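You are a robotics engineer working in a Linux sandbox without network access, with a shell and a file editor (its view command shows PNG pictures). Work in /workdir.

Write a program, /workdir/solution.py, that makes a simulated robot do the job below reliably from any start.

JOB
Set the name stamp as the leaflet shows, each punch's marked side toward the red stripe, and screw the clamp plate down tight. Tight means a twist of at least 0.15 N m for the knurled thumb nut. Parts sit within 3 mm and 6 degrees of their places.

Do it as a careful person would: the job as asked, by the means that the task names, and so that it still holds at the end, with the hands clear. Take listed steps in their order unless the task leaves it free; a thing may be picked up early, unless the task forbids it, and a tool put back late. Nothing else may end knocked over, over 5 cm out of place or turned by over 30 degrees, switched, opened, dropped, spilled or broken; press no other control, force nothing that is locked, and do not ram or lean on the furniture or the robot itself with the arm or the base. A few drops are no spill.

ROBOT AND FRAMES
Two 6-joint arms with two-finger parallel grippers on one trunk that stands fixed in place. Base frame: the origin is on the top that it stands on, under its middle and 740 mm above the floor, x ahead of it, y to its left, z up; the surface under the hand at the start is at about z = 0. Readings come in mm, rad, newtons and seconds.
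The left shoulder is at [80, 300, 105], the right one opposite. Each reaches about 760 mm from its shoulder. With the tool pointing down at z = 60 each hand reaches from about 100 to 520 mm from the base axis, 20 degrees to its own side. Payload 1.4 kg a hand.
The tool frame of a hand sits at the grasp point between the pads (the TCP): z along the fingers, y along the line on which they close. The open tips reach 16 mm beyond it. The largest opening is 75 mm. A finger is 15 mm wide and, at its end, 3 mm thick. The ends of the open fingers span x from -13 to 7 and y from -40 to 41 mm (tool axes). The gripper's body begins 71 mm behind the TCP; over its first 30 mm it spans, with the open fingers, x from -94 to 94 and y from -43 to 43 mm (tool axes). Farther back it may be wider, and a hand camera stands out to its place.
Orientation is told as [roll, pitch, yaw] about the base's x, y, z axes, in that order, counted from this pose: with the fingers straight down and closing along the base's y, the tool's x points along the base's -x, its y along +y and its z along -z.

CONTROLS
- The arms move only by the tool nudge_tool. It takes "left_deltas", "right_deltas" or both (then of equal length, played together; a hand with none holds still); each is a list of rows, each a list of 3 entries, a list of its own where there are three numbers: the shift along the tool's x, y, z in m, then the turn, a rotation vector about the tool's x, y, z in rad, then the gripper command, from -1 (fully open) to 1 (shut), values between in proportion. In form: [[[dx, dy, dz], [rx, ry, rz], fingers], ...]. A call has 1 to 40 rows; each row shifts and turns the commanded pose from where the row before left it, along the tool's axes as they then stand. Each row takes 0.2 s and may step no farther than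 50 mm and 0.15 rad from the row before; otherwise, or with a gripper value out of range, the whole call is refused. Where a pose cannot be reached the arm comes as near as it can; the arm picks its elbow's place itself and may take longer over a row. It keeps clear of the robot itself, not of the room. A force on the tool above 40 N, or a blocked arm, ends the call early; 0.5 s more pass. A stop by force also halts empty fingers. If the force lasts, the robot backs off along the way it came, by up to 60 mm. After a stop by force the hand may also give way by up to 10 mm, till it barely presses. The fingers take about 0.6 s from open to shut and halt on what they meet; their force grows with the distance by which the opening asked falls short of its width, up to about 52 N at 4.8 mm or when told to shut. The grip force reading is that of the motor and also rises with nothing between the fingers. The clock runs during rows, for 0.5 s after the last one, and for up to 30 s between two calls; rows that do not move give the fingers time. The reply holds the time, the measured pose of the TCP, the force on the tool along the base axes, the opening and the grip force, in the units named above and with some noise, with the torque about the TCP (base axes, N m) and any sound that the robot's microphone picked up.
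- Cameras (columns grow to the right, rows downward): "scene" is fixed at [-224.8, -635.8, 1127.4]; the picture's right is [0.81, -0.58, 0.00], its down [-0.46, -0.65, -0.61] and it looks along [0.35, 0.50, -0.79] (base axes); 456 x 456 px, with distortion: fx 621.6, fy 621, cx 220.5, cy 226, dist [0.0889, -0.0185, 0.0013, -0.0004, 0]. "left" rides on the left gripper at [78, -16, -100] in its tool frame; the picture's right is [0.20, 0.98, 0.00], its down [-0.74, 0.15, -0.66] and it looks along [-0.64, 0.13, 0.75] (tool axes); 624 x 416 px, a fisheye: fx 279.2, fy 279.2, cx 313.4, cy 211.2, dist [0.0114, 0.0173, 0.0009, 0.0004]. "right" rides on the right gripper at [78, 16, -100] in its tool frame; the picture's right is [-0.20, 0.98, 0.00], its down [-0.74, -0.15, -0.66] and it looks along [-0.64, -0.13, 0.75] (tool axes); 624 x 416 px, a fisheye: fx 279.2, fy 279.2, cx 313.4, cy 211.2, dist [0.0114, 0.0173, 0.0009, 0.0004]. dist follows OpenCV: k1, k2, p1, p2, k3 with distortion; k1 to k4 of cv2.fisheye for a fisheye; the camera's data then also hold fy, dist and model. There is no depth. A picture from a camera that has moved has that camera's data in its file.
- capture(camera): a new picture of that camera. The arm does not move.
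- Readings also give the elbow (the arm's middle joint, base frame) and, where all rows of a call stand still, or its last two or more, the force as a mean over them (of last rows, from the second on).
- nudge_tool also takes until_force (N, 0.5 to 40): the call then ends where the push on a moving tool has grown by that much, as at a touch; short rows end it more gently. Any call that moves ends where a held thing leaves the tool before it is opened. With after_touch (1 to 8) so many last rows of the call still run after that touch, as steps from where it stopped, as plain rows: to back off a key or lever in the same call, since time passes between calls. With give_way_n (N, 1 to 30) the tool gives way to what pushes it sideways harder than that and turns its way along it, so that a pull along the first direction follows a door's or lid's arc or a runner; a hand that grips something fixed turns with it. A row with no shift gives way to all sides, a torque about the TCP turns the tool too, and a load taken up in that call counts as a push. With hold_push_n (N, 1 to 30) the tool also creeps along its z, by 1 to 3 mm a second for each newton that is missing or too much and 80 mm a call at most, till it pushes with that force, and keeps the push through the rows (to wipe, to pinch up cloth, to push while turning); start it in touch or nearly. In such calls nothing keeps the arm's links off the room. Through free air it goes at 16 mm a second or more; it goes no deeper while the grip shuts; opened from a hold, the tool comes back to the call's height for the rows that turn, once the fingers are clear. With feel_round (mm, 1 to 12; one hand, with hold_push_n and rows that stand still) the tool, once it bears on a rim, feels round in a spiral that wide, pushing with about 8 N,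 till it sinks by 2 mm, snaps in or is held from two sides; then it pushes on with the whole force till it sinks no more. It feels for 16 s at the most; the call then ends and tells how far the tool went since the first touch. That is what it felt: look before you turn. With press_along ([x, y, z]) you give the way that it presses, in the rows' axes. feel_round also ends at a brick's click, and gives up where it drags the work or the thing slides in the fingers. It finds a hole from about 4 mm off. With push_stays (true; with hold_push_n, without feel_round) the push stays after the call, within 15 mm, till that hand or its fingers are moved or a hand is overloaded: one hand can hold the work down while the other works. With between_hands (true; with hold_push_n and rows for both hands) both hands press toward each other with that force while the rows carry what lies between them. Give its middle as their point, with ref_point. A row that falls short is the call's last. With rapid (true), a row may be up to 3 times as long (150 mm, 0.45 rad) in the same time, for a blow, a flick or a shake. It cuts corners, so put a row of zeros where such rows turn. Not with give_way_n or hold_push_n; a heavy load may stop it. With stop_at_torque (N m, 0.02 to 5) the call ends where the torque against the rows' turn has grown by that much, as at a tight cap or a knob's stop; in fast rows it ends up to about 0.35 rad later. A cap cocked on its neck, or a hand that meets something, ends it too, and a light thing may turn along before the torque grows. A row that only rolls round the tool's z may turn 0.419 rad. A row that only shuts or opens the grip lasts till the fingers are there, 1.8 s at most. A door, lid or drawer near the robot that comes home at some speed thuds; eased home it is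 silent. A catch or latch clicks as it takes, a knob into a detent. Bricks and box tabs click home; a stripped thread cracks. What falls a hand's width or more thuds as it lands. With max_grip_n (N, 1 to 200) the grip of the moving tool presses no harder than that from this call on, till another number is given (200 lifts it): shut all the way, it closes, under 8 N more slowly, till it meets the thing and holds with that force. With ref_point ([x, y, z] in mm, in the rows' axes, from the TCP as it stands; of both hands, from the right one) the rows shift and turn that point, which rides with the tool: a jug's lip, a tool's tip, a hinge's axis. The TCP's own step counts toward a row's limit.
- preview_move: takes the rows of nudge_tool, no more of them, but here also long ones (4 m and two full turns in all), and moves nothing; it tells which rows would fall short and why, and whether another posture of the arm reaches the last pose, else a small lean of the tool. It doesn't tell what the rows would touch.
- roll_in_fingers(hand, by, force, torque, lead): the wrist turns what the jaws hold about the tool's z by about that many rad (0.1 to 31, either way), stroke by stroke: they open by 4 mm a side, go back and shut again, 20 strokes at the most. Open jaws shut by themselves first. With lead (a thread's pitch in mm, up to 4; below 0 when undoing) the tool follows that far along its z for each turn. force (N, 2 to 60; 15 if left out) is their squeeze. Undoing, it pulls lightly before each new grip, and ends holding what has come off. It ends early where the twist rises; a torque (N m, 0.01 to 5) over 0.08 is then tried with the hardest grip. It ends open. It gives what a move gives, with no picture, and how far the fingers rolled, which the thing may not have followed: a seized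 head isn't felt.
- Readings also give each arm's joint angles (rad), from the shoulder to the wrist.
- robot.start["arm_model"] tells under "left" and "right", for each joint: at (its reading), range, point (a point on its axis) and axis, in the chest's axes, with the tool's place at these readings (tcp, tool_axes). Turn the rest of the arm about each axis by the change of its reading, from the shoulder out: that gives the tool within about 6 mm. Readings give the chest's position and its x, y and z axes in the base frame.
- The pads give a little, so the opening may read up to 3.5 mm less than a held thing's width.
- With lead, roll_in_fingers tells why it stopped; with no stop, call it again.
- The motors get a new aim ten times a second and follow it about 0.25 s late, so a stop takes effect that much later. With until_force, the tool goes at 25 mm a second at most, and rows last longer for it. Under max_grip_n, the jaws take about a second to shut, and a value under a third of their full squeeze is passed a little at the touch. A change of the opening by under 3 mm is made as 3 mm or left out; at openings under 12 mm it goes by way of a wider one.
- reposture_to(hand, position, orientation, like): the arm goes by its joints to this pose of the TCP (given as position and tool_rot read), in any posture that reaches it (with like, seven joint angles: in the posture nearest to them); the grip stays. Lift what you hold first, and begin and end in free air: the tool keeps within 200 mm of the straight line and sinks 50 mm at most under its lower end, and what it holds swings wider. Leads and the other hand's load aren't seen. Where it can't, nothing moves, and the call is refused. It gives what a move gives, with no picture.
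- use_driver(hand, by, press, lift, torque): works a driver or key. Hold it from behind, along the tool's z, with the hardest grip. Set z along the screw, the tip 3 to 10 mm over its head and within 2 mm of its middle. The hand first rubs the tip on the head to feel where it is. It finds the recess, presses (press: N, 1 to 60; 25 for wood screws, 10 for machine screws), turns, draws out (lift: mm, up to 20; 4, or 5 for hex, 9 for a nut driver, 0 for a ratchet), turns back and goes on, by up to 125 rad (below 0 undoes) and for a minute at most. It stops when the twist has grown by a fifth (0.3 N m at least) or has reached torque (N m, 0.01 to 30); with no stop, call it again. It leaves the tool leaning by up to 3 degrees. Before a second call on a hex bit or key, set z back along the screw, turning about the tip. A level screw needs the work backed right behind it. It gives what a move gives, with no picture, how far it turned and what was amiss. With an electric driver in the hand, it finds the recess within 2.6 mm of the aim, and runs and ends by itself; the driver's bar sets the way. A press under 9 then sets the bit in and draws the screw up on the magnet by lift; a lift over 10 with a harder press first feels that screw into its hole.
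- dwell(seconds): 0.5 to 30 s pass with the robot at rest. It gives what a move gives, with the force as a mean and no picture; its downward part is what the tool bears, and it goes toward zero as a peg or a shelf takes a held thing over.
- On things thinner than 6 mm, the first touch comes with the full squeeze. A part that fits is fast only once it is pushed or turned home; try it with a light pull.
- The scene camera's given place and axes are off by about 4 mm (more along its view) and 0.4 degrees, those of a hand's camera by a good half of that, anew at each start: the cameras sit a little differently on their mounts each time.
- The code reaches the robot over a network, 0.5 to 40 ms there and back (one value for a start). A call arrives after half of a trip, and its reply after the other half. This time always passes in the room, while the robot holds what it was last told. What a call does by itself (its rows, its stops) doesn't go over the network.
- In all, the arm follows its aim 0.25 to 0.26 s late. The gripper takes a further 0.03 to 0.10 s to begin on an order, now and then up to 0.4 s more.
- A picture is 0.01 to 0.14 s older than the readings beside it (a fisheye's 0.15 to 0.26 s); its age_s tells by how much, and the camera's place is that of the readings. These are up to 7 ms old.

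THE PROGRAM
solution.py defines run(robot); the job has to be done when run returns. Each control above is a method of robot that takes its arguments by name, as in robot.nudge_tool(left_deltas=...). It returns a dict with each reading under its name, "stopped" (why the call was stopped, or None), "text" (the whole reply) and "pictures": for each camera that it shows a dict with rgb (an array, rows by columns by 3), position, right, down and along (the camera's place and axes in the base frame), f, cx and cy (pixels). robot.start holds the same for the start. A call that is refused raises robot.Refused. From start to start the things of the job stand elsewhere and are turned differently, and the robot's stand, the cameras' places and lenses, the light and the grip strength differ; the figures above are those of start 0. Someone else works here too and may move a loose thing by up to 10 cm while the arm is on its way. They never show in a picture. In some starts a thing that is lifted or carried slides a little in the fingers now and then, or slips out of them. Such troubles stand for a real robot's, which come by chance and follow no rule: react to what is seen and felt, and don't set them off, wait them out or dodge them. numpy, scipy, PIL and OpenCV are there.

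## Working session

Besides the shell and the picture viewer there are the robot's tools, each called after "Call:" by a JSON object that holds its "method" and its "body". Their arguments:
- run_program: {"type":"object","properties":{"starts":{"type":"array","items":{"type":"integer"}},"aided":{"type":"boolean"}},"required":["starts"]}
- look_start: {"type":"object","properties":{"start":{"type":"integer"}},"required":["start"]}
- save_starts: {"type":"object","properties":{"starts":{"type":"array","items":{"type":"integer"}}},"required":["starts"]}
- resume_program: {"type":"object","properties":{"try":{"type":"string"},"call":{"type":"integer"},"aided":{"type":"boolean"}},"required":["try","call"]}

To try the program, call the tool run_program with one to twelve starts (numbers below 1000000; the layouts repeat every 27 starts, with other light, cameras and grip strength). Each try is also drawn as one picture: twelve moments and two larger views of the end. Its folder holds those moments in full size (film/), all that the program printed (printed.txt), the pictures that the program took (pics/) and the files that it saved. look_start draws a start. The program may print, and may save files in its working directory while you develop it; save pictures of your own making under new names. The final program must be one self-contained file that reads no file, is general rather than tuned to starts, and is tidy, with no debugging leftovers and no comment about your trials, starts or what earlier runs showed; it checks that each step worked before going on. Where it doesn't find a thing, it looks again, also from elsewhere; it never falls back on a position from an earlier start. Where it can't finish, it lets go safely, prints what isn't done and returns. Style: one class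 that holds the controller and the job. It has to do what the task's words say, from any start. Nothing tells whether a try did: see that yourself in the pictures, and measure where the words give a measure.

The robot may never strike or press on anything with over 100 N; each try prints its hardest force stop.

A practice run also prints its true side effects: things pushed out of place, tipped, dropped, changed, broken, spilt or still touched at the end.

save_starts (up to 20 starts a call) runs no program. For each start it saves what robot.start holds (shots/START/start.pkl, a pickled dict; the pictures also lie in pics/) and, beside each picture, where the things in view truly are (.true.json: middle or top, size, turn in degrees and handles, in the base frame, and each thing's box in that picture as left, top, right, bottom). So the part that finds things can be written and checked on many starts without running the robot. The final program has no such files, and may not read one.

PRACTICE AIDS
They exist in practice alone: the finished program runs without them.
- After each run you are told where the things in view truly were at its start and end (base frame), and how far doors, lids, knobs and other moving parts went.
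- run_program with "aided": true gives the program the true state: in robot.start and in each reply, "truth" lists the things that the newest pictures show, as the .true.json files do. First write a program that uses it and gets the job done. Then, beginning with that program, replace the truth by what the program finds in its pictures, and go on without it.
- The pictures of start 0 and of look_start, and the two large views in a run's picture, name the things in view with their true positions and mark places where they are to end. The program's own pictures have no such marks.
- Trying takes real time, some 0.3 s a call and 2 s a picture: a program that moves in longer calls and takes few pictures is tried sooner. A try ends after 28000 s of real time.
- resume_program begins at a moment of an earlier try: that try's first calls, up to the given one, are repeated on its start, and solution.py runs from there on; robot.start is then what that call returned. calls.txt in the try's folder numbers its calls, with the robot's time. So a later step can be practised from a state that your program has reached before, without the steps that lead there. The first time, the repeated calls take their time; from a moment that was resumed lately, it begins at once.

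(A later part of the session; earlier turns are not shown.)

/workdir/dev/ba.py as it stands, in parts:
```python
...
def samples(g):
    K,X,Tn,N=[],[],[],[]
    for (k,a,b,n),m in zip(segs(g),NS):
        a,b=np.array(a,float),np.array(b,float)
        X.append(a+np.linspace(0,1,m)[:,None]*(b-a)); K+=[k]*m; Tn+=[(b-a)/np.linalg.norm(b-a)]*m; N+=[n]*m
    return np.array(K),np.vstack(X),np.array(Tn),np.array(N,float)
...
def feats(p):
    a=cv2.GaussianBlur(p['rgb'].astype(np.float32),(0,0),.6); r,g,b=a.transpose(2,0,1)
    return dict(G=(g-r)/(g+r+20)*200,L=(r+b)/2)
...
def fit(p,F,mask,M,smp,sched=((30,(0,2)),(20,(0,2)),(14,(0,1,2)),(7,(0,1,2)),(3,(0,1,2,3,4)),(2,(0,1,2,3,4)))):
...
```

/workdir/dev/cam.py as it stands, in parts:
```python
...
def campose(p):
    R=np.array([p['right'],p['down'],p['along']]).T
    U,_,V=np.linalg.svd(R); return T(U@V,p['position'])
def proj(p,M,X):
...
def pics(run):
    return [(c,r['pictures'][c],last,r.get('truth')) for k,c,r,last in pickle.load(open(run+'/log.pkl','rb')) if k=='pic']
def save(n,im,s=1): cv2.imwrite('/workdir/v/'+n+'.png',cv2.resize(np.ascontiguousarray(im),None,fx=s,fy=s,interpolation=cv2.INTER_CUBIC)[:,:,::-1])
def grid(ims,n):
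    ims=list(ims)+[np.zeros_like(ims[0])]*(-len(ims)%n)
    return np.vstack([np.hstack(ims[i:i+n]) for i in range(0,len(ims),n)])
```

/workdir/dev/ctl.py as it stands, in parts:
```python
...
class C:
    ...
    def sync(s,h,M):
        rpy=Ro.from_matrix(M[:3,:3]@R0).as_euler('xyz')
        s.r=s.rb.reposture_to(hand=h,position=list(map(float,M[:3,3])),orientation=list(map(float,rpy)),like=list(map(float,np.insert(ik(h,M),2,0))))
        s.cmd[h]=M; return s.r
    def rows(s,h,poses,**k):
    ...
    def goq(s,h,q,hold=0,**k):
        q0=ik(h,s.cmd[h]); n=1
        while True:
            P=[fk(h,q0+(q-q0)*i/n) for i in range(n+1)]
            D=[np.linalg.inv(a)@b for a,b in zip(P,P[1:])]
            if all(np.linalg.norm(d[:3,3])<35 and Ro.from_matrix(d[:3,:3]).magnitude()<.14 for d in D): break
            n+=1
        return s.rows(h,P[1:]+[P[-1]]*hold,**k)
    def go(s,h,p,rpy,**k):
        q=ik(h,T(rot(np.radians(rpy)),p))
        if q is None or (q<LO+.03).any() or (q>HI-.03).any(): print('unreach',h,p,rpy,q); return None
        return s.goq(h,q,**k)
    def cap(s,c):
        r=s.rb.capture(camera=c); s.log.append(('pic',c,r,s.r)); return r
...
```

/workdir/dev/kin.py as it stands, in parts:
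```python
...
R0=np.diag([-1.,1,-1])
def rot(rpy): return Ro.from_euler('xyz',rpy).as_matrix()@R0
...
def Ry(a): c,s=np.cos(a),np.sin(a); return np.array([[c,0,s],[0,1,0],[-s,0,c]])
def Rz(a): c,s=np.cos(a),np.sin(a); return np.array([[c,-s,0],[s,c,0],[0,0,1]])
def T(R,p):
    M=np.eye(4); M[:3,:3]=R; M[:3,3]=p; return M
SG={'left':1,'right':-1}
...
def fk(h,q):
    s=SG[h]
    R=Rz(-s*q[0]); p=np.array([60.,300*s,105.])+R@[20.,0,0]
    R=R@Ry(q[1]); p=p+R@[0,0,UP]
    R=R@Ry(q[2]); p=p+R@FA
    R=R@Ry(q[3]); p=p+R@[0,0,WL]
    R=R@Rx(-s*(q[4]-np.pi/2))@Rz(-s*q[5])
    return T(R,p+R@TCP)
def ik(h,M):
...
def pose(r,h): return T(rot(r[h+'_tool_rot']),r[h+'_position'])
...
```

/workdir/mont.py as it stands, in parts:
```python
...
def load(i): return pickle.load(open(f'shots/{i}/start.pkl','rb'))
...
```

View /workdir/v/a.png

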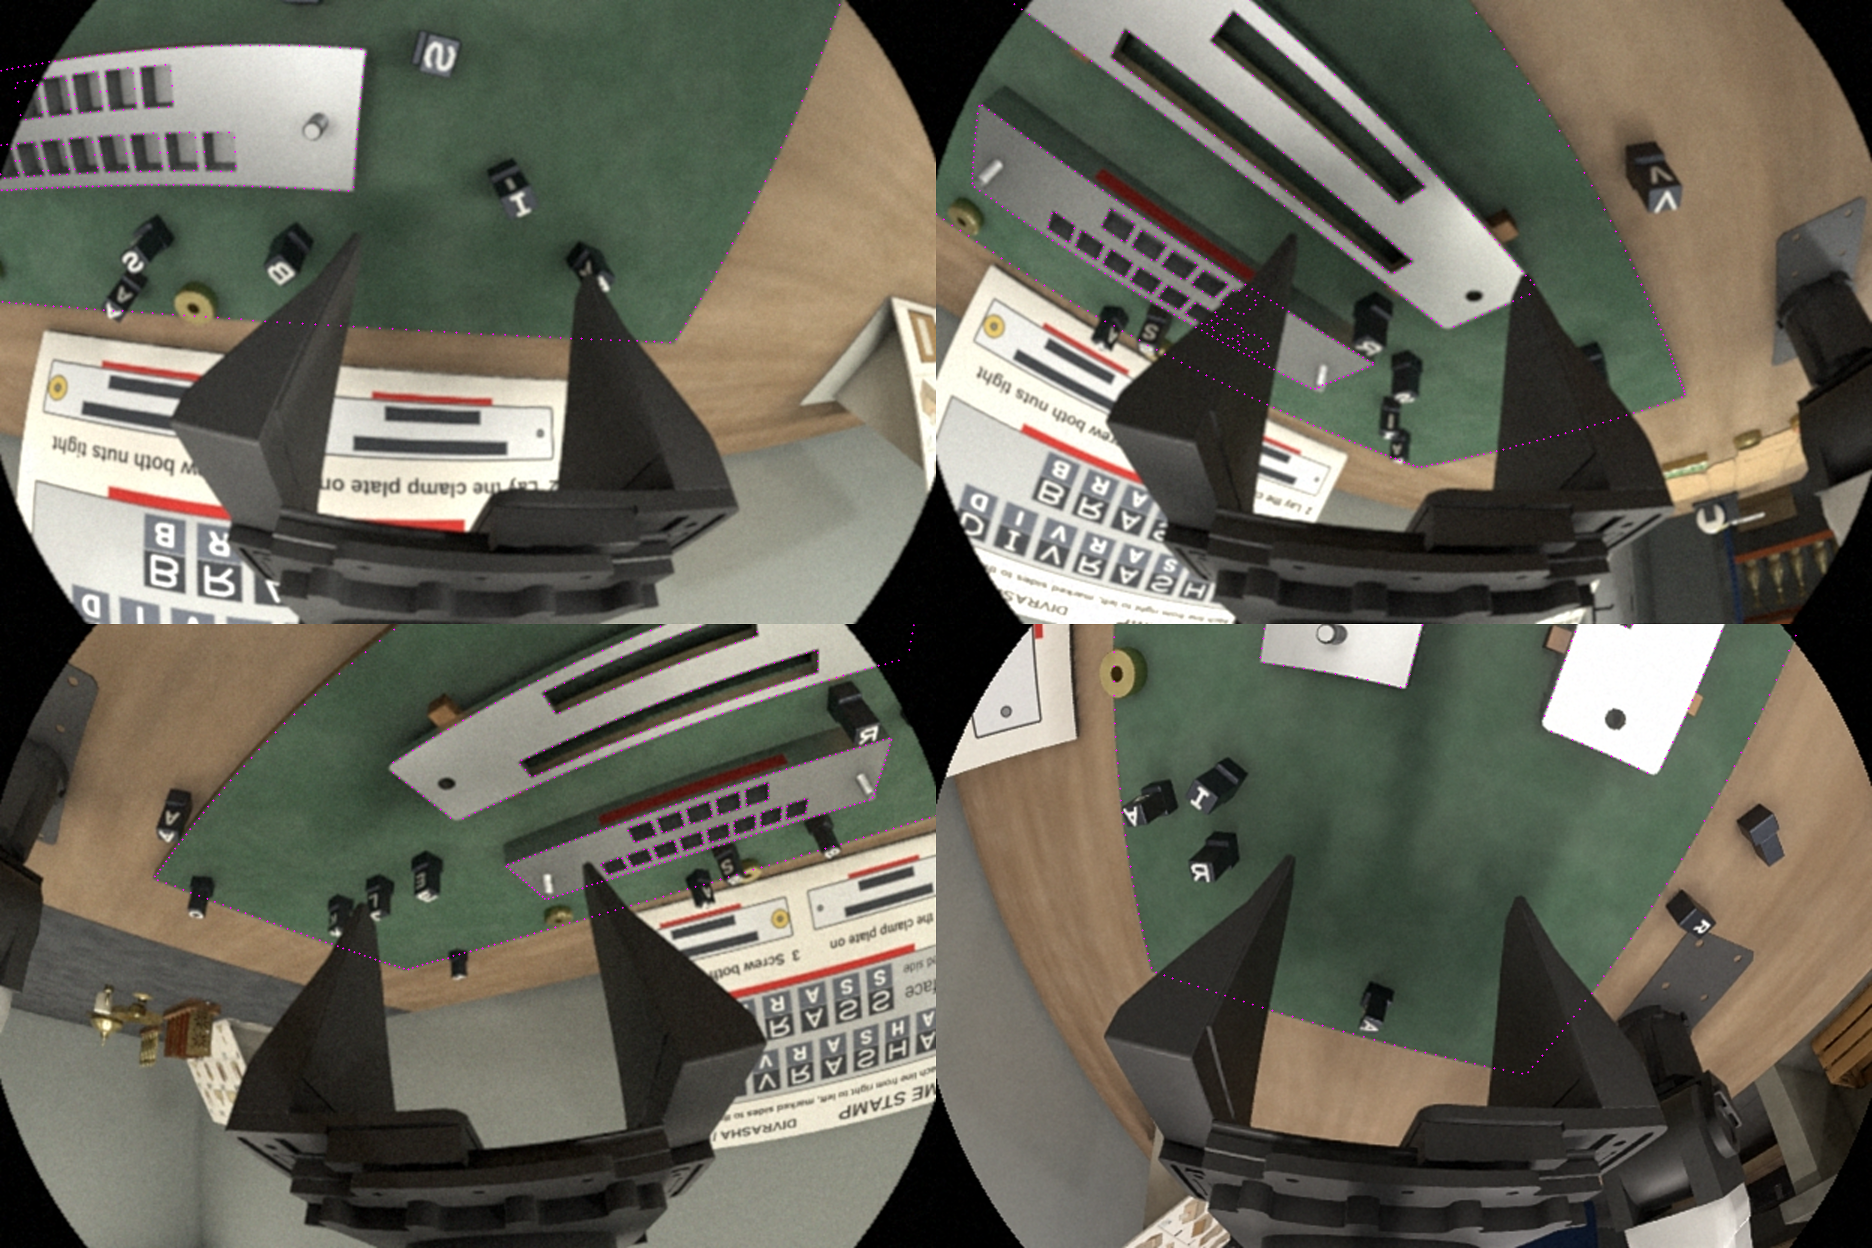

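```bash
cd /workdir; sed -i "s/^G0=.*/G0=dict(mx0=-74.4,mx1=244.6,my=369.5,mz=9,hc=115,hx=31.2,hy=128.2,hz=27.5,ax=15,pitch=19,px=9.15,py=7.6,cx=28.25,cy=127.25,sx=15,sw=6.75,sl=75.1,ss=46.6)/" dev/ba.py; python3 dev/ba.py | tail -1; cat > dev/err.py <<'E'
import sys; sys.path.insert(0,'/workdir/dev')
from cam import *
np.set_printoptions(precision=1,suppress=True,linewidth=220)
g,D=pickle.load(open('dev/ba.pkl','rb'))
def vec(M): return np.r_[M[:3,3],Ro.from_matrix(M[:3,:3]).as_rotvec()]
for run in ['007_start0','007_start14','007_start25']:
  for h in SG:
    E=[d for d in D if d['run']==run and d['h']==h and d['q']>.8 and len(d['m'][0])>200]
    X=[];Y=[];ex=[];cams=[]
    for d in E:
        A=pose(d['last'],h); A[:2,3]-=d['pl'][:2]
        Cm=np.linalg.inv(A)@d['M0']; cams.append(vec(Cm))
        q=ik(h,pose(d['last'],h)); d['q_']=q
        tr=d['M']@np.linalg.inv(Cm); e=vec(np.linalg.inv(A)@tr); Y.append(e)
        tr[:2,3]+=d['pl'][:2]; ex.append(ik(h,tr)-q)
    Y=np.array(Y); ex=np.array(ex)*1e3
    print(run,h,len(E),'tool err mean',Y.mean(0)*[1,1,1,57,57,57],'sd',Y.std(0)*[1,1,1,57,57,57],' dq',ex.mean(0),ex.std(0))
    print('     cam',np.mean(cams,0)*[1,1,1,1e3,1e3,1e3],np.std(cams,0)*[1,1,1,1e3,1e3,1e3])
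    if run=='007_start0' and h=='left':
        for d,e in list(zip(E,ex))[:30]: print('   ',d['q_'].round(1),e)
E
python3 dev/err.py
```

```text
185 216 0.9713528250532276 {'mx0': -74.23, 'mx1': 244.22, 'my': 369.08, 'mz': 8.74, 'hc': 114.82, 'hx': 31.16, 'hy': 128.12, 'hz': 27.57, 'ax': 14.97, 'pitch': 19.01, 'px': 9.15, 'py': 7.59, 'cx': 28.22, 'cy': 127.25, 'sx': 15.0, 'sw': 6.74, 'sl': 75.15, 'ss': 46.64}
007_start0 left 29 tool err mean [-2.4  3.1  5.3 -1.5  1.1 -3.1] sd [9.3 5.2 2.5 2.  2.2 0.6]  dq [-20.1  42.5 -30.3  41.2  26.3  37. ] [11.   9.8 16.5 11.3  5.9 11.7]
     cam [  78.2  -16.2 -101.2 -599.3 -488.1 1304.1] [0.2 0.2 0.1 0.7 0.8 0.5]
    [0.2 0.3 1.6 1.4 1.3 0.5] [ -5.3  51.9 -55.8  47.2  26.8  49.5]
    [0.6 0.3 1.7 0.9 1.6 0.5] [-18.1  50.9 -49.   61.7  25.4  36.3]
    [0.7 0.2 1.7 1.2 1.6 0.7] [-25.5  45.7 -33.7  36.2  24.6  28.8]
    [1.  0.2 1.7 1.1 1.9 0.6] [-32.6  34.1 -17.1  33.5  16.9  24.7]
    [0.9 0.4 1.4 1.3 1.6 1. ] [-21.7  41.2 -36.6  46.1  37.1  26.1]
    [1.  0.5 1.3 1.4 1.6 1.3] [-29.3  35.  -29.7  46.8  28.9  26. ]
    [1.1 0.5 1.3 1.4 1.7 1.3] [-31.7  34.4 -25.6  46.1  27.5  29.1]
    [0.8 0.2 1.7 1.3 1.7 1.6] [-28.6  34.5 -18.4  38.1  37.2  23.3]
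    [1.  0.1 1.8 1.1 1.8 1.6] [-39.   32.7 -15.8  38.5  23.6  22.3]
    [ 0.8 -0.   1.9  1.1  1.8  1.5] [-33.4  33.7 -13.2  28.6  24.1  21.5]
    [ 0.7 -0.   2.   1.1  1.6  1.5] [-28.6  40.4 -18.2  34.3  34.8  26.9]
    [0.8 0.1 1.9 1.1 1.5 1.1] [-33.3  42.3 -28.   43.5  32.4  32.7]
    [ 0.5 -0.2  2.2  1.2  1.5  1.9] [-34.5  43.7 -13.7  25.8  30.2  27.3]
    [0.6 0.4 1.4 1.4 1.7 1.9] [-19.7  40.4 -41.   47.1  24.   33. ]
    [0.9 0.4 1.5 1.2 1.5 1.8] [ -6.8  76.5 -80.5  68.1  34.   53.5]
    [ 0.5 -0.2  2.1  0.9  1.6  0.2] [-15.6  52.3 -24.2  26.7  15.1  50.3]
    [0.5 0.  2.  1.  1.6 0.2] [-14.5  49.5 -33.7  29.6  23.8  43.6]
    [ 0.5 -0.1  2.1  0.8  1.4 -0.2] [ -7.9  54.1 -31.3  37.9  23.5  49.9]
    [ 0.8 -0.   1.9  1.1  1.5 -0.6] [-22.1  38.1 -16.6  31.1  17.7  40.9]
    [ 0.6  0.2  1.7  1.1  1.6 -0.6] [ -7.2  42.6 -33.7  39.   18.9  45.3]
    [ 0.4  0.2  1.6  1.3  1.5 -0.5] [ -0.2  45.5 -39.5  37.   28.6  50.6]
    [ 0.4  0.   1.9  1.4  1.6 -0.5] [ -3.3  48.7 -29.4  23.9  19.1  52.3]
    [ 0.4  0.2  1.6  1.   1.4 -0.9] [ -5.2  44.7 -42.3  53.8  26.4  61.9]
    [ 0.6  0.3  1.5  1.3  1.7 -0.8] [-11.5  46.5 -44.6  43.3  17.   45.8]
    [ 0.8  0.6  1.1  1.3  1.5 -0.9] [-14.3  45.8 -50.7  62.   29.4  47.1]
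    [ 0.9  0.2  1.6  1.2  1.4 -1.1] [-19.3  35.7 -22.   53.6  30.3  45.6]
    [ 1.2 -0.1  2.1  1.1  1.7 -1.5] [-35.4  20.4  10.4  26.   25.1  22.6]
    [ 1.1  0.4  1.3  1.3  1.7 -0.2] [-17.8  33.8 -22.2  38.6  29.   28.1]
    [ 1.1  0.4  1.5  1.1  1.6 -0. ] [-19.3  37.2 -23.4  51.8  30.3  27.2]
007_start0 right 33 tool err mean [ 0.5 -1.2 -0.9  0.6 -0.3 -0.5] sd [2.7 3.3 2.5 1.3 2.3 0.3]  dq [ 27.2  -8.1   7.2 -18.2  42.2  18.7] [ 8.  15.8 17.6 13.4  7.7  8. ]
     cam [  78.4   16.2 -100.6 -514.8 -632.3 1690.2] [0.6 0.9 0.2 0.8 0.9 0.7]
007_start14 left 30 tool err mean [-1.7 -1.7  1.5 -0.1 -0.8 -0.8] sd [3.7 1.9 1.6 1.2 0.8 0.3]  dq [ 18.9 -13.6  19.9 -29.1  16.7  32.3] [ 9.4 11.2  9.4  8.8  7.1 11. ]
     cam [  78.1  -16.2 -101.1 -599.4 -487.8 1302.7] [0.2 0.2 0.2 1.  1.1 0.7]
007_start14 right 31 tool err mean [-1.3  0.8 -2.1  1.  -0.3  0.5] sd [1.4 1.2 1.9 1.3 2.  0.5]  dq [25.2 -3.1 -3.5  2.3 45.2 33.1] [ 8.1  5.4  5.6  5.7  5.3 14.5]
     cam [  77.9   16.  -100.5 -514.6 -632.  1689. ] [0.6 0.7 0.2 1.1 1.3 0.6]
007_start25 left 30 tool err mean [-3.6 -2.7 -1.1  0.9 -0.9 -2.7] sd [3.6 2.  1.6 1.3 1.8 0.5]  dq [ -5.9 -26.9  24.2 -31.7 -26.2  42.6] [15.2  7.8 10.5  8.9  5.5 17.3]
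     cam [  78.3  -16.2 -100.9 -599.8 -488.  1303. ] [0.2 0.2 0.1 0.5 0.7 0.6]
007_start25 right 32 tool err mean [0.2 1.  4.6 0.5 0.5 3.5] sd [6.5 5.5 2.  1.6 1.7 0.5]  dq [-6.1 13.6  2.8 12.5 31.6 56.7] [4.3 3.2 9.5 5.8 5.1 6.3]
     cam [  78.3   16.3 -100.6 -515.1 -632.4 1689. ] [0.6 0.5 0.2 0.7 0.7 0.6]
```

```bash
cd /workdir; cat > dev/err2.py <<'E'
import sys; sys.path.insert(0,'/workdir/dev')
from cam import *
from scipy.optimize import least_squares
np.set_printoptions(precision=1,suppress=True,linewidth=220)
g,D=pickle.load(open('dev/ba.pkl','rb'))
def vec(M): return np.r_[M[:3,3],Ro.from_matrix(M[:3,:3]).as_rotvec()]
def mat(v): return T(Ro.from_rotvec(v[3:]).as_matrix(),v[:3])
U=np.array([1,1,1,1e-3,1e-3,1e-3])
def grav(h,q):
    e=np.eye(6)*1e-4; f=lambda q: (fk(h,q)@[-44,0,-110,1])[2]
    return np.array([(f(q+d)-f(q))/1e-4 for d in e])/300
for run in ['007_start0','007_start14','007_start25']:
  log=pickle.load(open('runs/'+run+'/log.pkl','rb'))
  cm={(x[1],x[3]['clock']):x[2] for x in log if x[0]=='mv'}
  for h in SG:
    E=[d for d in D if d['run']==run and d['h']==h and d['q']>.8 and len(d['m'][0])>200]
    Cm=mat(np.mean([vec(np.linalg.inv(pose(d['last'],h))@campose(d['p'])) for d in E],0))
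    for d in E:
        d['q_']=ik(h,campose(d['p'])@np.linalg.inv(Cm)); d['Mt']=d['M'].copy(); d['Mt'][:2,3]+=d['pl'][:2]
        d['sg']=np.tanh((cm[h,d['last']['clock']]-d['q_'])/.004); d['gr']=grav(h,d['q_'])
    B0=T(np.eye(3),[60,300*SG[h],0])
    for name,use in [('dq+cam',[0,1]),('+base',[0,1,2]),('+base+grav',[0,1,2,3]),('+base+play',[0,1,2,4]),('+base+gain',[0,1,2,5]),('all',[0,1,2,3,4,5])]:
        def f(x):
            P=np.zeros((6,6)); P[use]=x.reshape(-1,6); out=[]
            for d in E:
                q=d['q_']+(P[0]+P[3]*d['gr']+P[4]*d['sg']+P[5]*(d['q_']-[.6,.3,1.5,1.2,1.57,0]))*1e-3
                M=B0@mat(P[2]*U)@np.linalg.inv(B0)@fk(h,q)@mat(P[1]*U)
                out.append(vec(np.linalg.inv(M)@d['Mt']@np.linalg.inv(Cm))*[1,1,1,200,200,200])
            return np.r_[np.ravel(out),x/40]
        r=least_squares(f,np.zeros(6*len(use)),method='lm'); res=r.fun[:6*len(E)].reshape(-1,6)
        print(run[4:],h,name,'rms',np.round(res.std(0),2).tolist(), r.x.reshape(-1,6).round(0).astype(int).tolist() if name in('+base','all') else '')
E
python3 dev/err2.py
```

```text
start0 left dq+cam rms [3.31, 2.27, 1.98, 0.98, 1.4, 1.14] 
start0 left +base rms [1.91, 1.43, 0.56, 0.74, 1.26, 1.2] [[2, 4, 37, 20, 16, 31], [-2, -2, -2, 0, -2, -31], [16, 1, 1, 5, -10, -2]]
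start0 left +base+grav rms [1.9, 1.46, 0.55, 0.68, 0.96, 1.18] 
start0 left +base+play rms [1.95, 1.22, 0.37, 0.4, 0.57, 0.62] 
start0 left +base+gain rms [1.89, 1.43, 0.54, 0.67, 0.83, 1.16] 
start0 left all rms [1.93, 1.21, 0.38, 0.35, 0.47, 0.59] [[3, 1, 20, 36, 17, 31], [-2, -2, 4, 0, -2, -31], [16, 0, 3, 2, -12, -3], [0, -4, -1, -17, -3, 0], [-2, -2, -2, -3, -3, -4], [2, 7, 6, -3, -12, -1]]
start0 right dq+cam rms [1.71, 1.12, 1.37, 1.74, 1.18, 1.11] 
start0 right +base rms [0.93, 0.67, 0.51, 0.69, 0.95, 0.98] [[3, 11, 3, -21, 28, -1], [2, -1, -6, -4, -7, -1], [-2, 3, -5, -3, -20, 3]]
start0 right +base+grav rms [0.84, 0.64, 0.36, 0.58, 0.71, 0.98] 
start0 right +base+play rms [0.56, 0.5, 0.43, 0.41, 0.54, 0.48] 
start0 right +base+gain rms [0.84, 0.59, 0.34, 0.6, 0.71, 0.94] 
start0 right all rms [0.47, 0.41, 0.29, 0.28, 0.38, 0.47] [[4, 10, 5, -18, 30, 0], [2, -1, -3, -5, -6, 0], [-1, 3, -3, 1, -22, 4], [0, -2, 2, -15, -1, 0], [-3, 0, 0, -2, -3, -4], [-2, 4, -2, -8, -9, 0]]
start14 left dq+cam rms [1.24, 1.04, 1.66, 1.57, 1.75, 0.88] 
start14 left +base rms [0.65, 0.68, 0.73, 0.63, 1.04, 0.9] [[0, 8, 23, -45, -1, 7], [-2, 1, -5, 1, 2, -8], [-3, 0, -2, 5, -20, 0]]
start14 left +base+grav rms [0.66, 0.66, 0.66, 0.62, 0.81, 0.89] 
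start14 left +base+play rms [0.46, 0.5, 0.66, 0.37, 0.62, 0.51] 
start14 left +base+gain rms [0.64, 0.67, 0.69, 0.56, 0.75, 0.83] 
start14 left all rms [0.43, 0.49, 0.6, 0.38, 0.52, 0.46] [[1, -4, 5, -22, 1, 8], [-2, 1, -2, 2, 3, -8], [-3, 1, -4, 3, -21, -1], [0, -12, 4, -9, -2, 0], [-3, -1, 0, -2, -4, -3], [1, -5, -2, -8, -7, -1]]
start14 right dq+cam rms [1.04, 1.0, 0.91, 1.35, 1.0, 1.75] 
start14 right +base rms [0.84, 0.86, 0.5, 0.98, 0.9, 1.72] [[5, 3, 1, -6, 32, 9], [-1, 1, -6, 2, -1, 9], [0, 0, -5, -3, -13, 5]]
start14 right +base+grav rms [0.73, 0.75, 0.41, 0.83, 0.67, 1.64] 
start14 right +base+play rms [0.73, 0.45, 0.45, 0.52, 0.69, 1.44] 
start14 right +base+gain rms [0.74, 0.74, 0.39, 0.83, 0.68, 1.59] 
start14 right all rms [0.66, 0.42, 0.28, 0.47, 0.6, 1.35] [[6, 7, -6, 5, 36, 9], [-1, 1, -3, 1, -1, 9], [0, 1, -4, 1, -15, 6], [0, 0, 1, -17, -1, 0], [-3, -1, 0, -3, -4, -4], [0, 12, 1, -10, -7, 1]]
start25 left dq+cam rms [1.93, 1.24, 1.55, 0.77, 1.15, 1.14] 
start25 left +base rms [0.73, 0.6, 0.66, 0.57, 0.94, 1.04] [[-5, 1, 9, -40, -36, 19], [-5, 0, -3, -2, -3, -19], [-6, 4, -1, 4, -8, 5]]
start25 left +base+grav rms [0.72, 0.58, 0.63, 0.54, 0.7, 1.06] 
start25 left +base+play rms [0.36, 0.43, 0.58, 0.32, 0.51, 0.45] 
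start25 left +base+gain rms [0.7, 0.59, 0.66, 0.47, 0.64, 0.99] 
start25 left all rms [0.33, 0.4, 0.57, 0.26, 0.45, 0.43] [[-5, -3, -9, -24, -34, 19], [-5, 0, -1, -3, -3, -19], [-7, 3, -3, 0, -12, 5], [0, -9, -3, -7, -1, 0], [-3, -1, -1, -2, -4, -3], [-1, -2, 0, -4, -7, 0]]
start25 right dq+cam rms [1.45, 1.63, 1.49, 1.17, 1.08, 1.06] 
start25 right +base rms [0.64, 0.8, 0.6, 0.87, 0.82, 1.0] [[2, 9, 9, 18, 11, 34], [-1, 1, -2, 0, -2, 34], [9, -4, -4, -9, -21, 2]]
start25 right +base+grav rms [0.57, 0.71, 0.5, 0.71, 0.73, 0.99] 
start25 right +base+play rms [0.46, 0.5, 0.56, 0.49, 0.49, 0.36] 
start25 right +base+gain rms [0.57, 0.67, 0.46, 0.68, 0.69, 0.95] 
start25 right all rms [0.38, 0.38, 0.42, 0.34, 0.35, 0.38] [[2, 20, -2, 24, 13, 34], [-2, 1, 0, 0, -2, 34], [10, -2, -4, 0, -25, 2], [0, 3, -8, -24, -2, 0], [-3, -1, 0, -2, -3, -4], [-2, 6, -2, -8, -9, 0]]
```

```bash
cd /workdir; cat > dev/pv.py <<'E'
import sys; sys.path.insert(0,'/workdir/dev')
from cam import *
g,D=pickle.load(open('dev/ba.pkl','rb'))
D=[d for d in D if d['q']>.8 and len(d['m'][0])>200]
for d in D: d['Mt']=d['M'].copy(); d['Mt'][:2,3]+=d['pl'][:2]
def things(run):
    S={}
    for x in pics('runs/'+run):
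        for t in x[3] or []: S[t['name'],tuple(t['centre'])]=t
    return list(S.values())
def view(d,c,half=24,n=240):
    M=d['Mt']; v=c-M[:3,3]; v/=np.linalg.norm(v); r=np.cross(v,[0,0,1]); r/=np.linalg.norm(r); dn=np.cross(v,r)
    s=np.linspace(-half,half,n); X=c+s[None,:,None]*r+s[:,None,None]*dn; uv=proj(d['p'],M,X).astype(np.float32)
    im=cv2.remap(d['p']['rgb'],uv[...,0],uv[...,1],cv2.INTER_CUBIC)
    hid=cv2.remap(d['mask'].astype(np.uint8),uv[...,0],uv[...,1],cv2.INTER_NEAREST,borderValue=1).mean()
    return (255*(im/255.)**.6).astype(np.uint8),hid
if __name__=='__main__':
    O=[];L=[]
    for run in ['007_start0','007_start14','007_start25']:
        for t in things(run):
            if 'punch' not in t['name']: continue
            c=np.array(t['centre'])
            for d in D:
                if d['run']!=run: continue
                dist=np.linalg.norm(c-d['Mt'][:3,3])
                if dist>260: continue
                im,hid=view(d,c)
                if hid<.03: (L if t['tilt'] else O).append((dist,im))
    O.sort(key=lambda a:a[0]); L.sort(key=lambda a:a[0]); print(len(O),len(L),O[0][0],O[27][0])
    save('a',grid([o[1] for o in O[:28]+L[:7]],7))
E
python3 dev/pv.py
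```

```text
240 26 141.2845560374337 190.55943946150353
```

View /workdir/v/a.png

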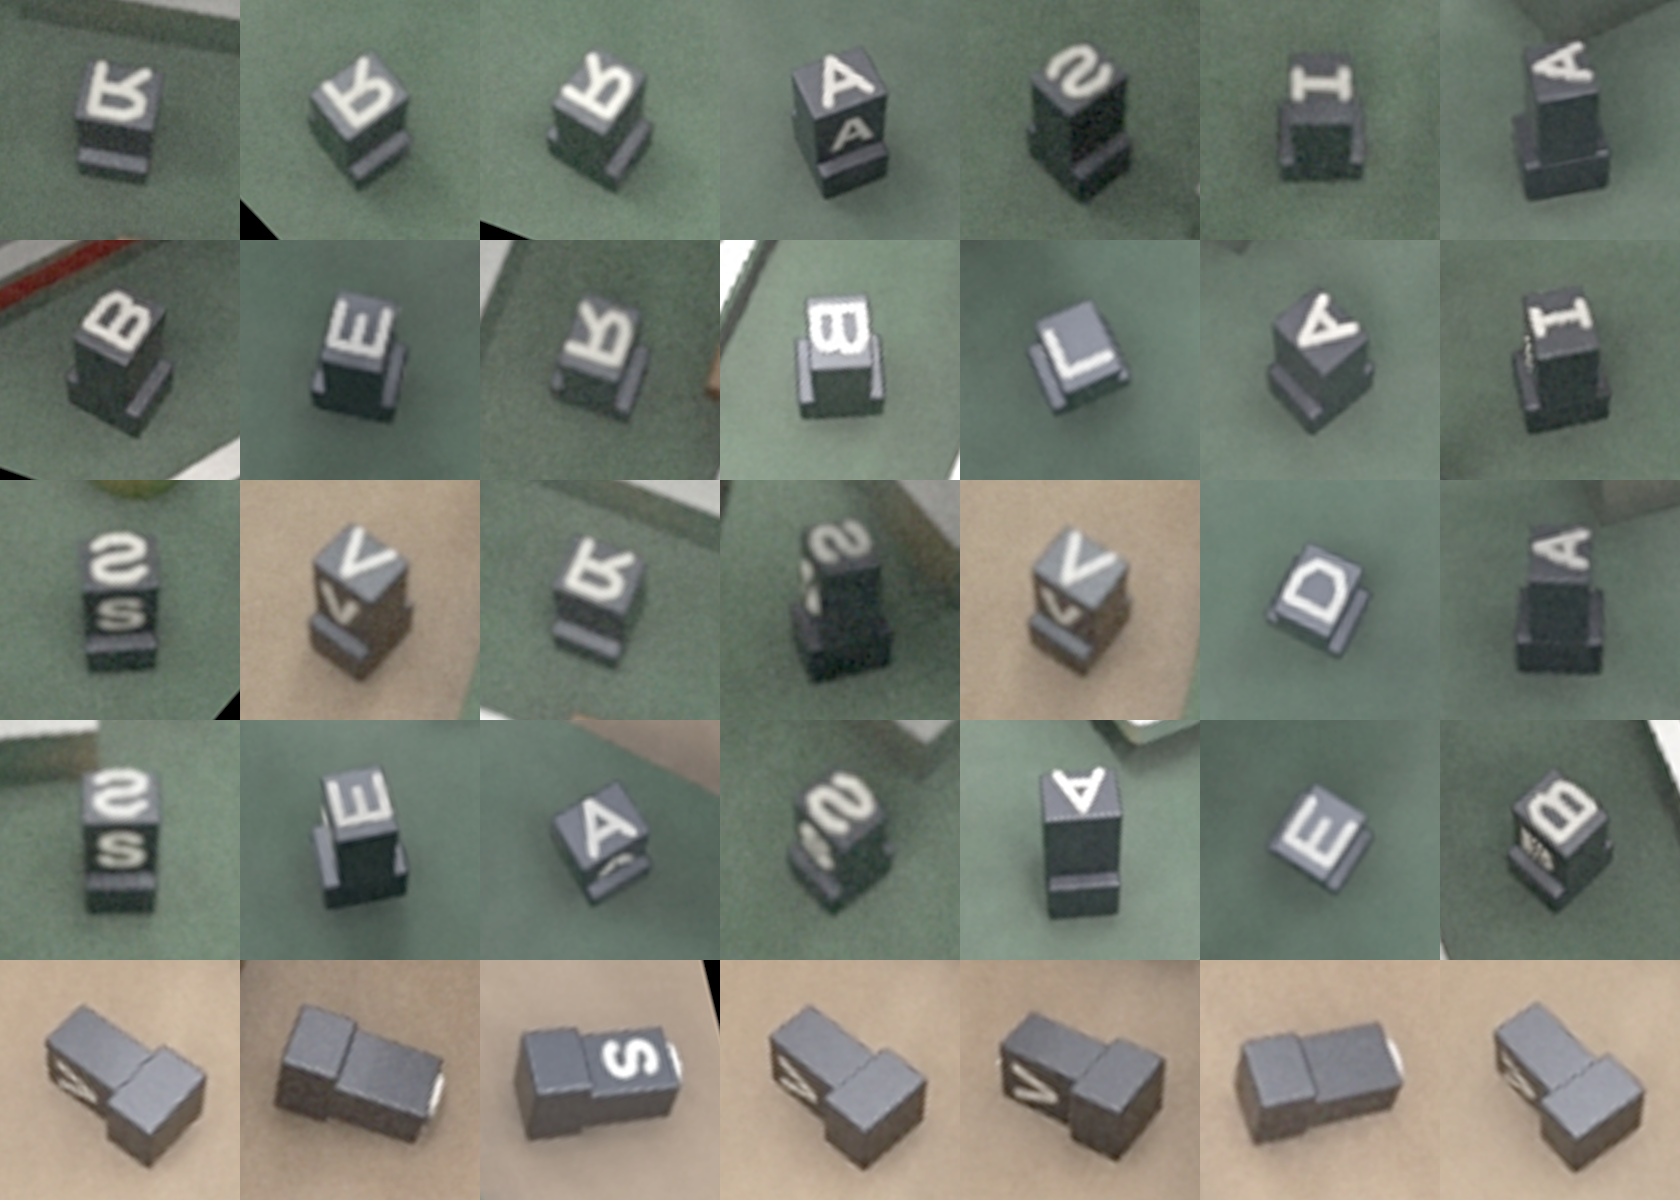

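```bash
cd /workdir; cat > solution.py <<'E'
import sys; sys.path.insert(0,'/workdir/dev')
from ctl import *
def run(robot):
    c=C(robot)
    for h in SG: c.sync(h,T(rot([0,0,0]),[340,SG[h]*290,130]))
    for gap in (75,50,25,12,0):
        for h in SG:
            c.g[h]=1-2*gap/75; r=c.rows(h,[c.cmd[h]]*4); c.cap(h); print(gap,r[h+'_finger_gap'],end='; ')
    c.g['left']=-1; c.g['right']=-1
    c.goq('left',ik('left',T(Rz(-np.pi/2)@Ry(-.6)@R0,[300,140,190])),hold=2)
    for yaw in (0,45,90,135,-45,-80):
        c.go('right',[280,-170,150],[0,0,yaw],hold=2); c.cap('left'); c.cap('scene')
    c.save()
E
```

```text
(no output)
```

Call:
{"method": "run_program", "body": {"starts": [19], "aided": true}}

```text
start 19: the program ran to its end; ended at 38 s after 41 calls; force stops 0; side effects: none; picture: runs/008_start19/film.png
truly, at the start (base frame, mm): letter punch middle [113.0, -165.0, 16.0], turned 71.0 degrees; letter punch middle [289.0, 57.0, 25.0], turned -92.0 degrees; letter punch middle [105.0, -63.0, 8.0], turned 92.0 degrees; letter punch middle [250.0, 86.0, 25.0], turned 3.0 degrees; letter punch middle [178.0, -434.0, 25.0], turned -9.0 degrees; letter punch middle [378.0, 54.0, 25.0], turned -38.0 degrees; letter punch middle [383.0, -373.0, 25.0], turned -14.0 degrees; letter punch middle [380.0, 142.0, 25.0], turned -67.0 degrees; letter punch middle [432.0, -122.0, 25.0], turned 139.0 degrees; letter punch middle [160.0, 226.0, 25.0], turned 168.0 degrees; letter punch middle [395.0, -36.0, 25.0], turned -105.0 degrees; letter punch middle [166.0, -382.0, 25.0], turned -87.0 degrees; letter punch middle [420.0, -81.0, 25.0], turned 136.0 degrees; clamp plate middle [210.0, -100.0, 22.0], turned -90.0 degrees; knurled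 thumb nut middle [435.0, 17.0, 14.0], turned 73.0 degrees; knurled thumb nut middle [447.0, -235.0, 14.0], turned 172.0 degrees
truly, at the end (base frame, mm): letter punch middle [113.0, -165.0, 16.0], turned 71.0 degrees; letter punch middle [289.0, 57.0, 25.0], turned -92.0 degrees; letter punch middle [105.0, -63.0, 8.0], turned 92.0 degrees; letter punch middle [250.0, 86.0, 25.0], turned 3.0 degrees; letter punch middle [378.0, 54.0, 25.0], turned -38.0 degrees; letter punch middle [383.0, -373.0, 25.0], turned -14.0 degrees; letter punch middle [380.0, 142.0, 25.0], turned -67.0 degrees; letter punch middle [432.0, -122.0, 25.0], turned 139.0 degrees; letter punch middle [160.0, 226.0, 25.0], turned 168.0 degrees; letter punch middle [395.0, -36.0, 25.0], turned -105.0 degrees; letter punch middle [420.0, -81.0, 25.0], turned 136.0 degrees; clamp plate middle [210.0, -100.0, 22.0], turned -90.0 degrees; knurled thumb nut middle [435.0, 17.0, 14.0], turned 73.0 degrees; knurled thumb nut middle [447.0, -235.0, 14.0], turned 172.0 degrees; stamp holder middle [325.0, -100.0, 26.0], turned -90.0 degrees; green felt board middle [295.0, -100.0, 10.0], turned -90.0 degrees
75 75.0; 75 75.0; 50 50.0; 50 50.0; 25 25.0; 25 25.0; 12 12.0; 12 12.0; 0 0.0; 0 0.0;
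```

```bash
cd /workdir; python3 - <<'E'
import sys,glob; sys.path.insert(0,'dev')
from cam import *
P=pics(sorted(glob.glob('runs/*start19'))[-1])
gam=lambda im:(255*(im/255.)**.6).astype(np.uint8)
save('a',grid([gam(P[i][1]['rgb']) for i in (0,2,4,6)],2),1.5)
save('b',grid([gam(P[i][1]['rgb'][60:400,140:480]) for i in range(10,22,2)],3),1.8)
E
```

```text
(no output)
```

View /workdir/v/b.png

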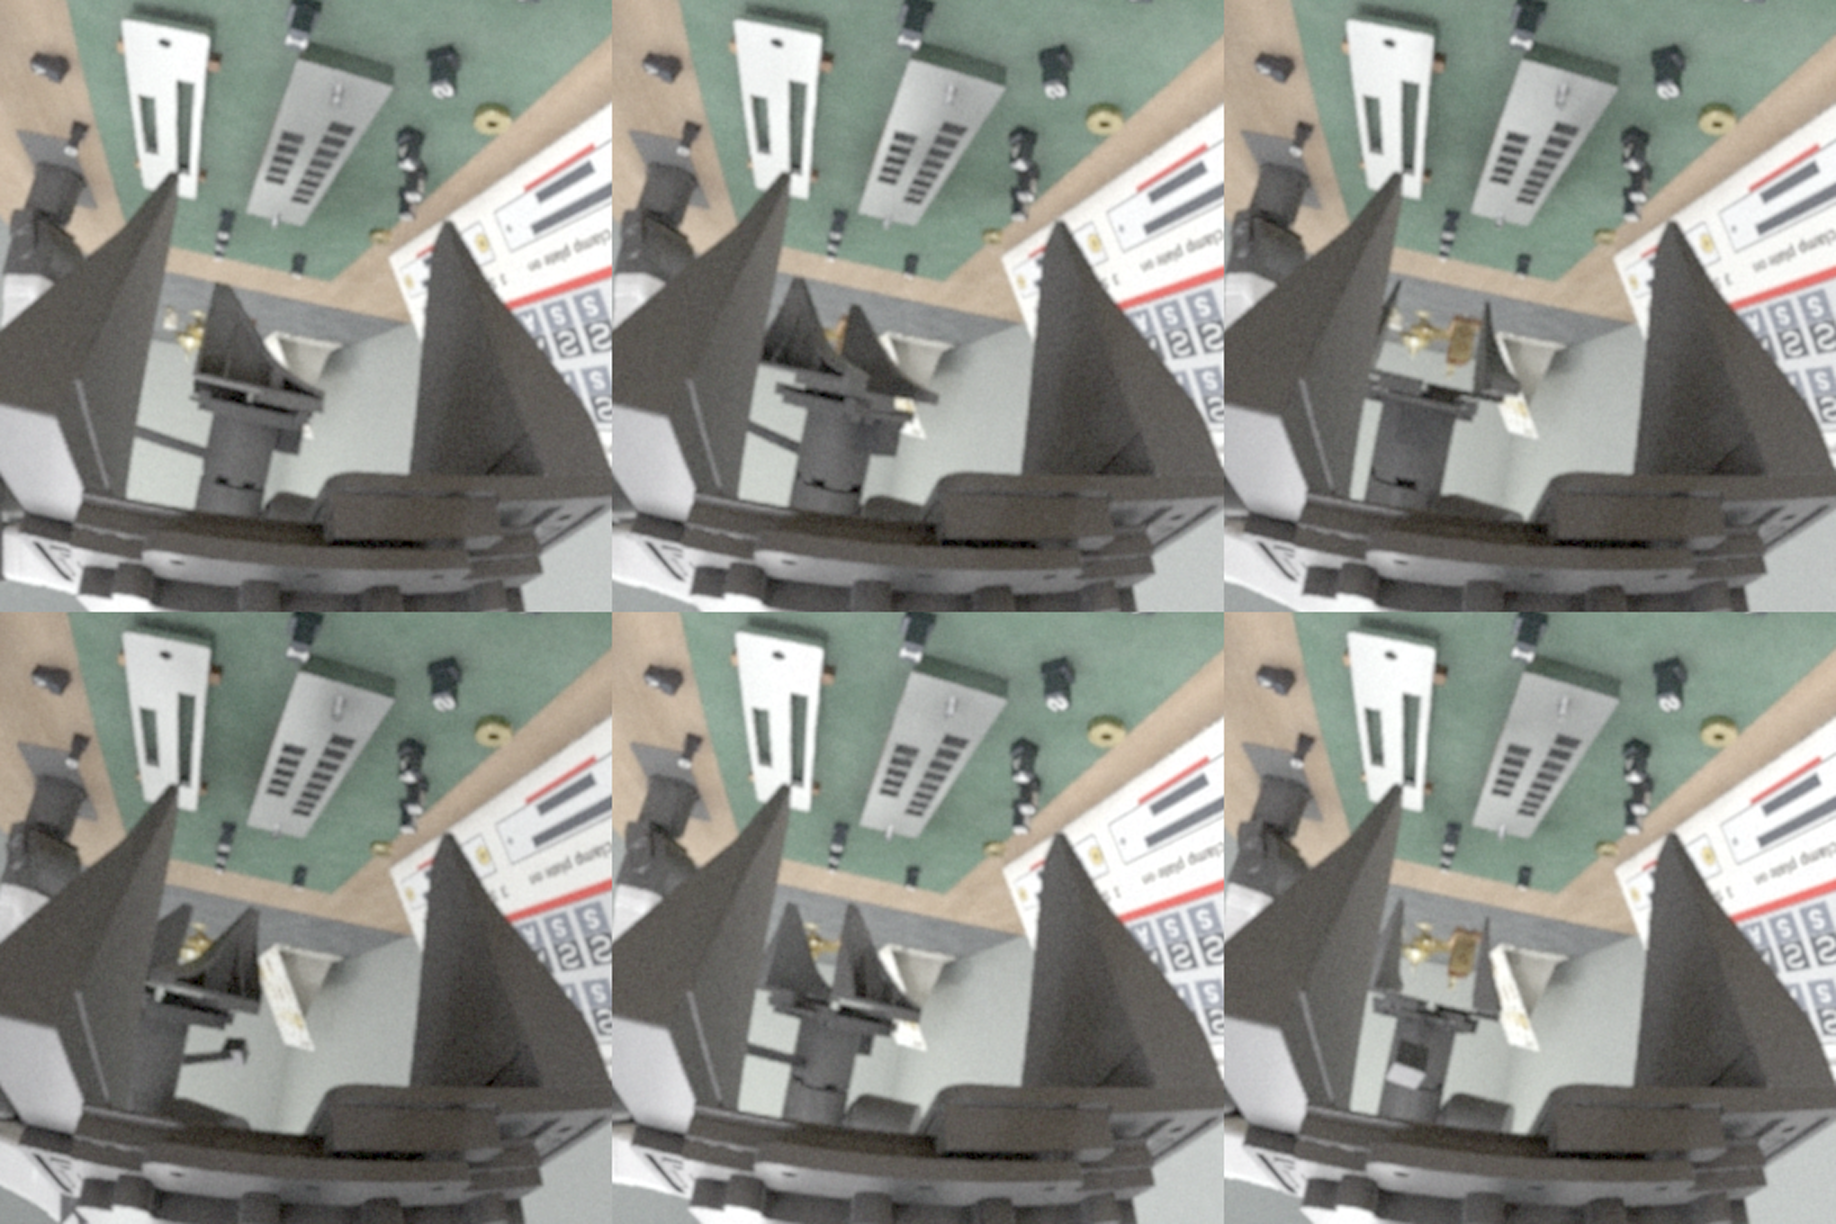

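```bash
cd /workdir; cat > dev/hv.py <<'E'
import sys; sys.path.insert(0,'/workdir/dev')
from ba import *
P=pics('runs/008_start19'); g,D=pickle.load(open('dev/ba.pkl','rb')); mask=D[0]['mask']; smp=samples(g)
O=[]
for i,ax,off in((10,0,39),(14,1,0),(20,1,0)):
    _,p,last,_=P[i]; M=campose(p); M[:2,3]-=[210,-100]; M,m=fit(p,feats(p),mask,M,smp); M[:2,3]+=[210,-100]
    H=pose(last,'right'); s=np.arange(-130,130,.4); z=np.arange(-200,40,.4)
    X=np.zeros((len(z),len(s),3)); X[...,ax]=s[None]; X[...,2]=z[:,None]; X[...,1-ax]=off
    uv=proj(p,M,X@H[:3,:3].T+H[:3,3]).astype(np.float32); im=cv2.remap(p['rgb'],uv[...,0],uv[...,1],cv2.INTER_CUBIC); im=(255*(im/255.)**.6).astype(np.uint8)
    for v in range(-120,130,20): im[::5,int((v+130)/.4)]=(255,0,0) if v==0 else (255,255,0)
    for v in range(-200,40,20): im[int((v+200)/.4),::5]=(255,0,0) if v==0 else (255,255,0)
    O.append(im)
save('b',np.hstack(O))
E
python3 dev/hv.py
```

```text
(no output)
```

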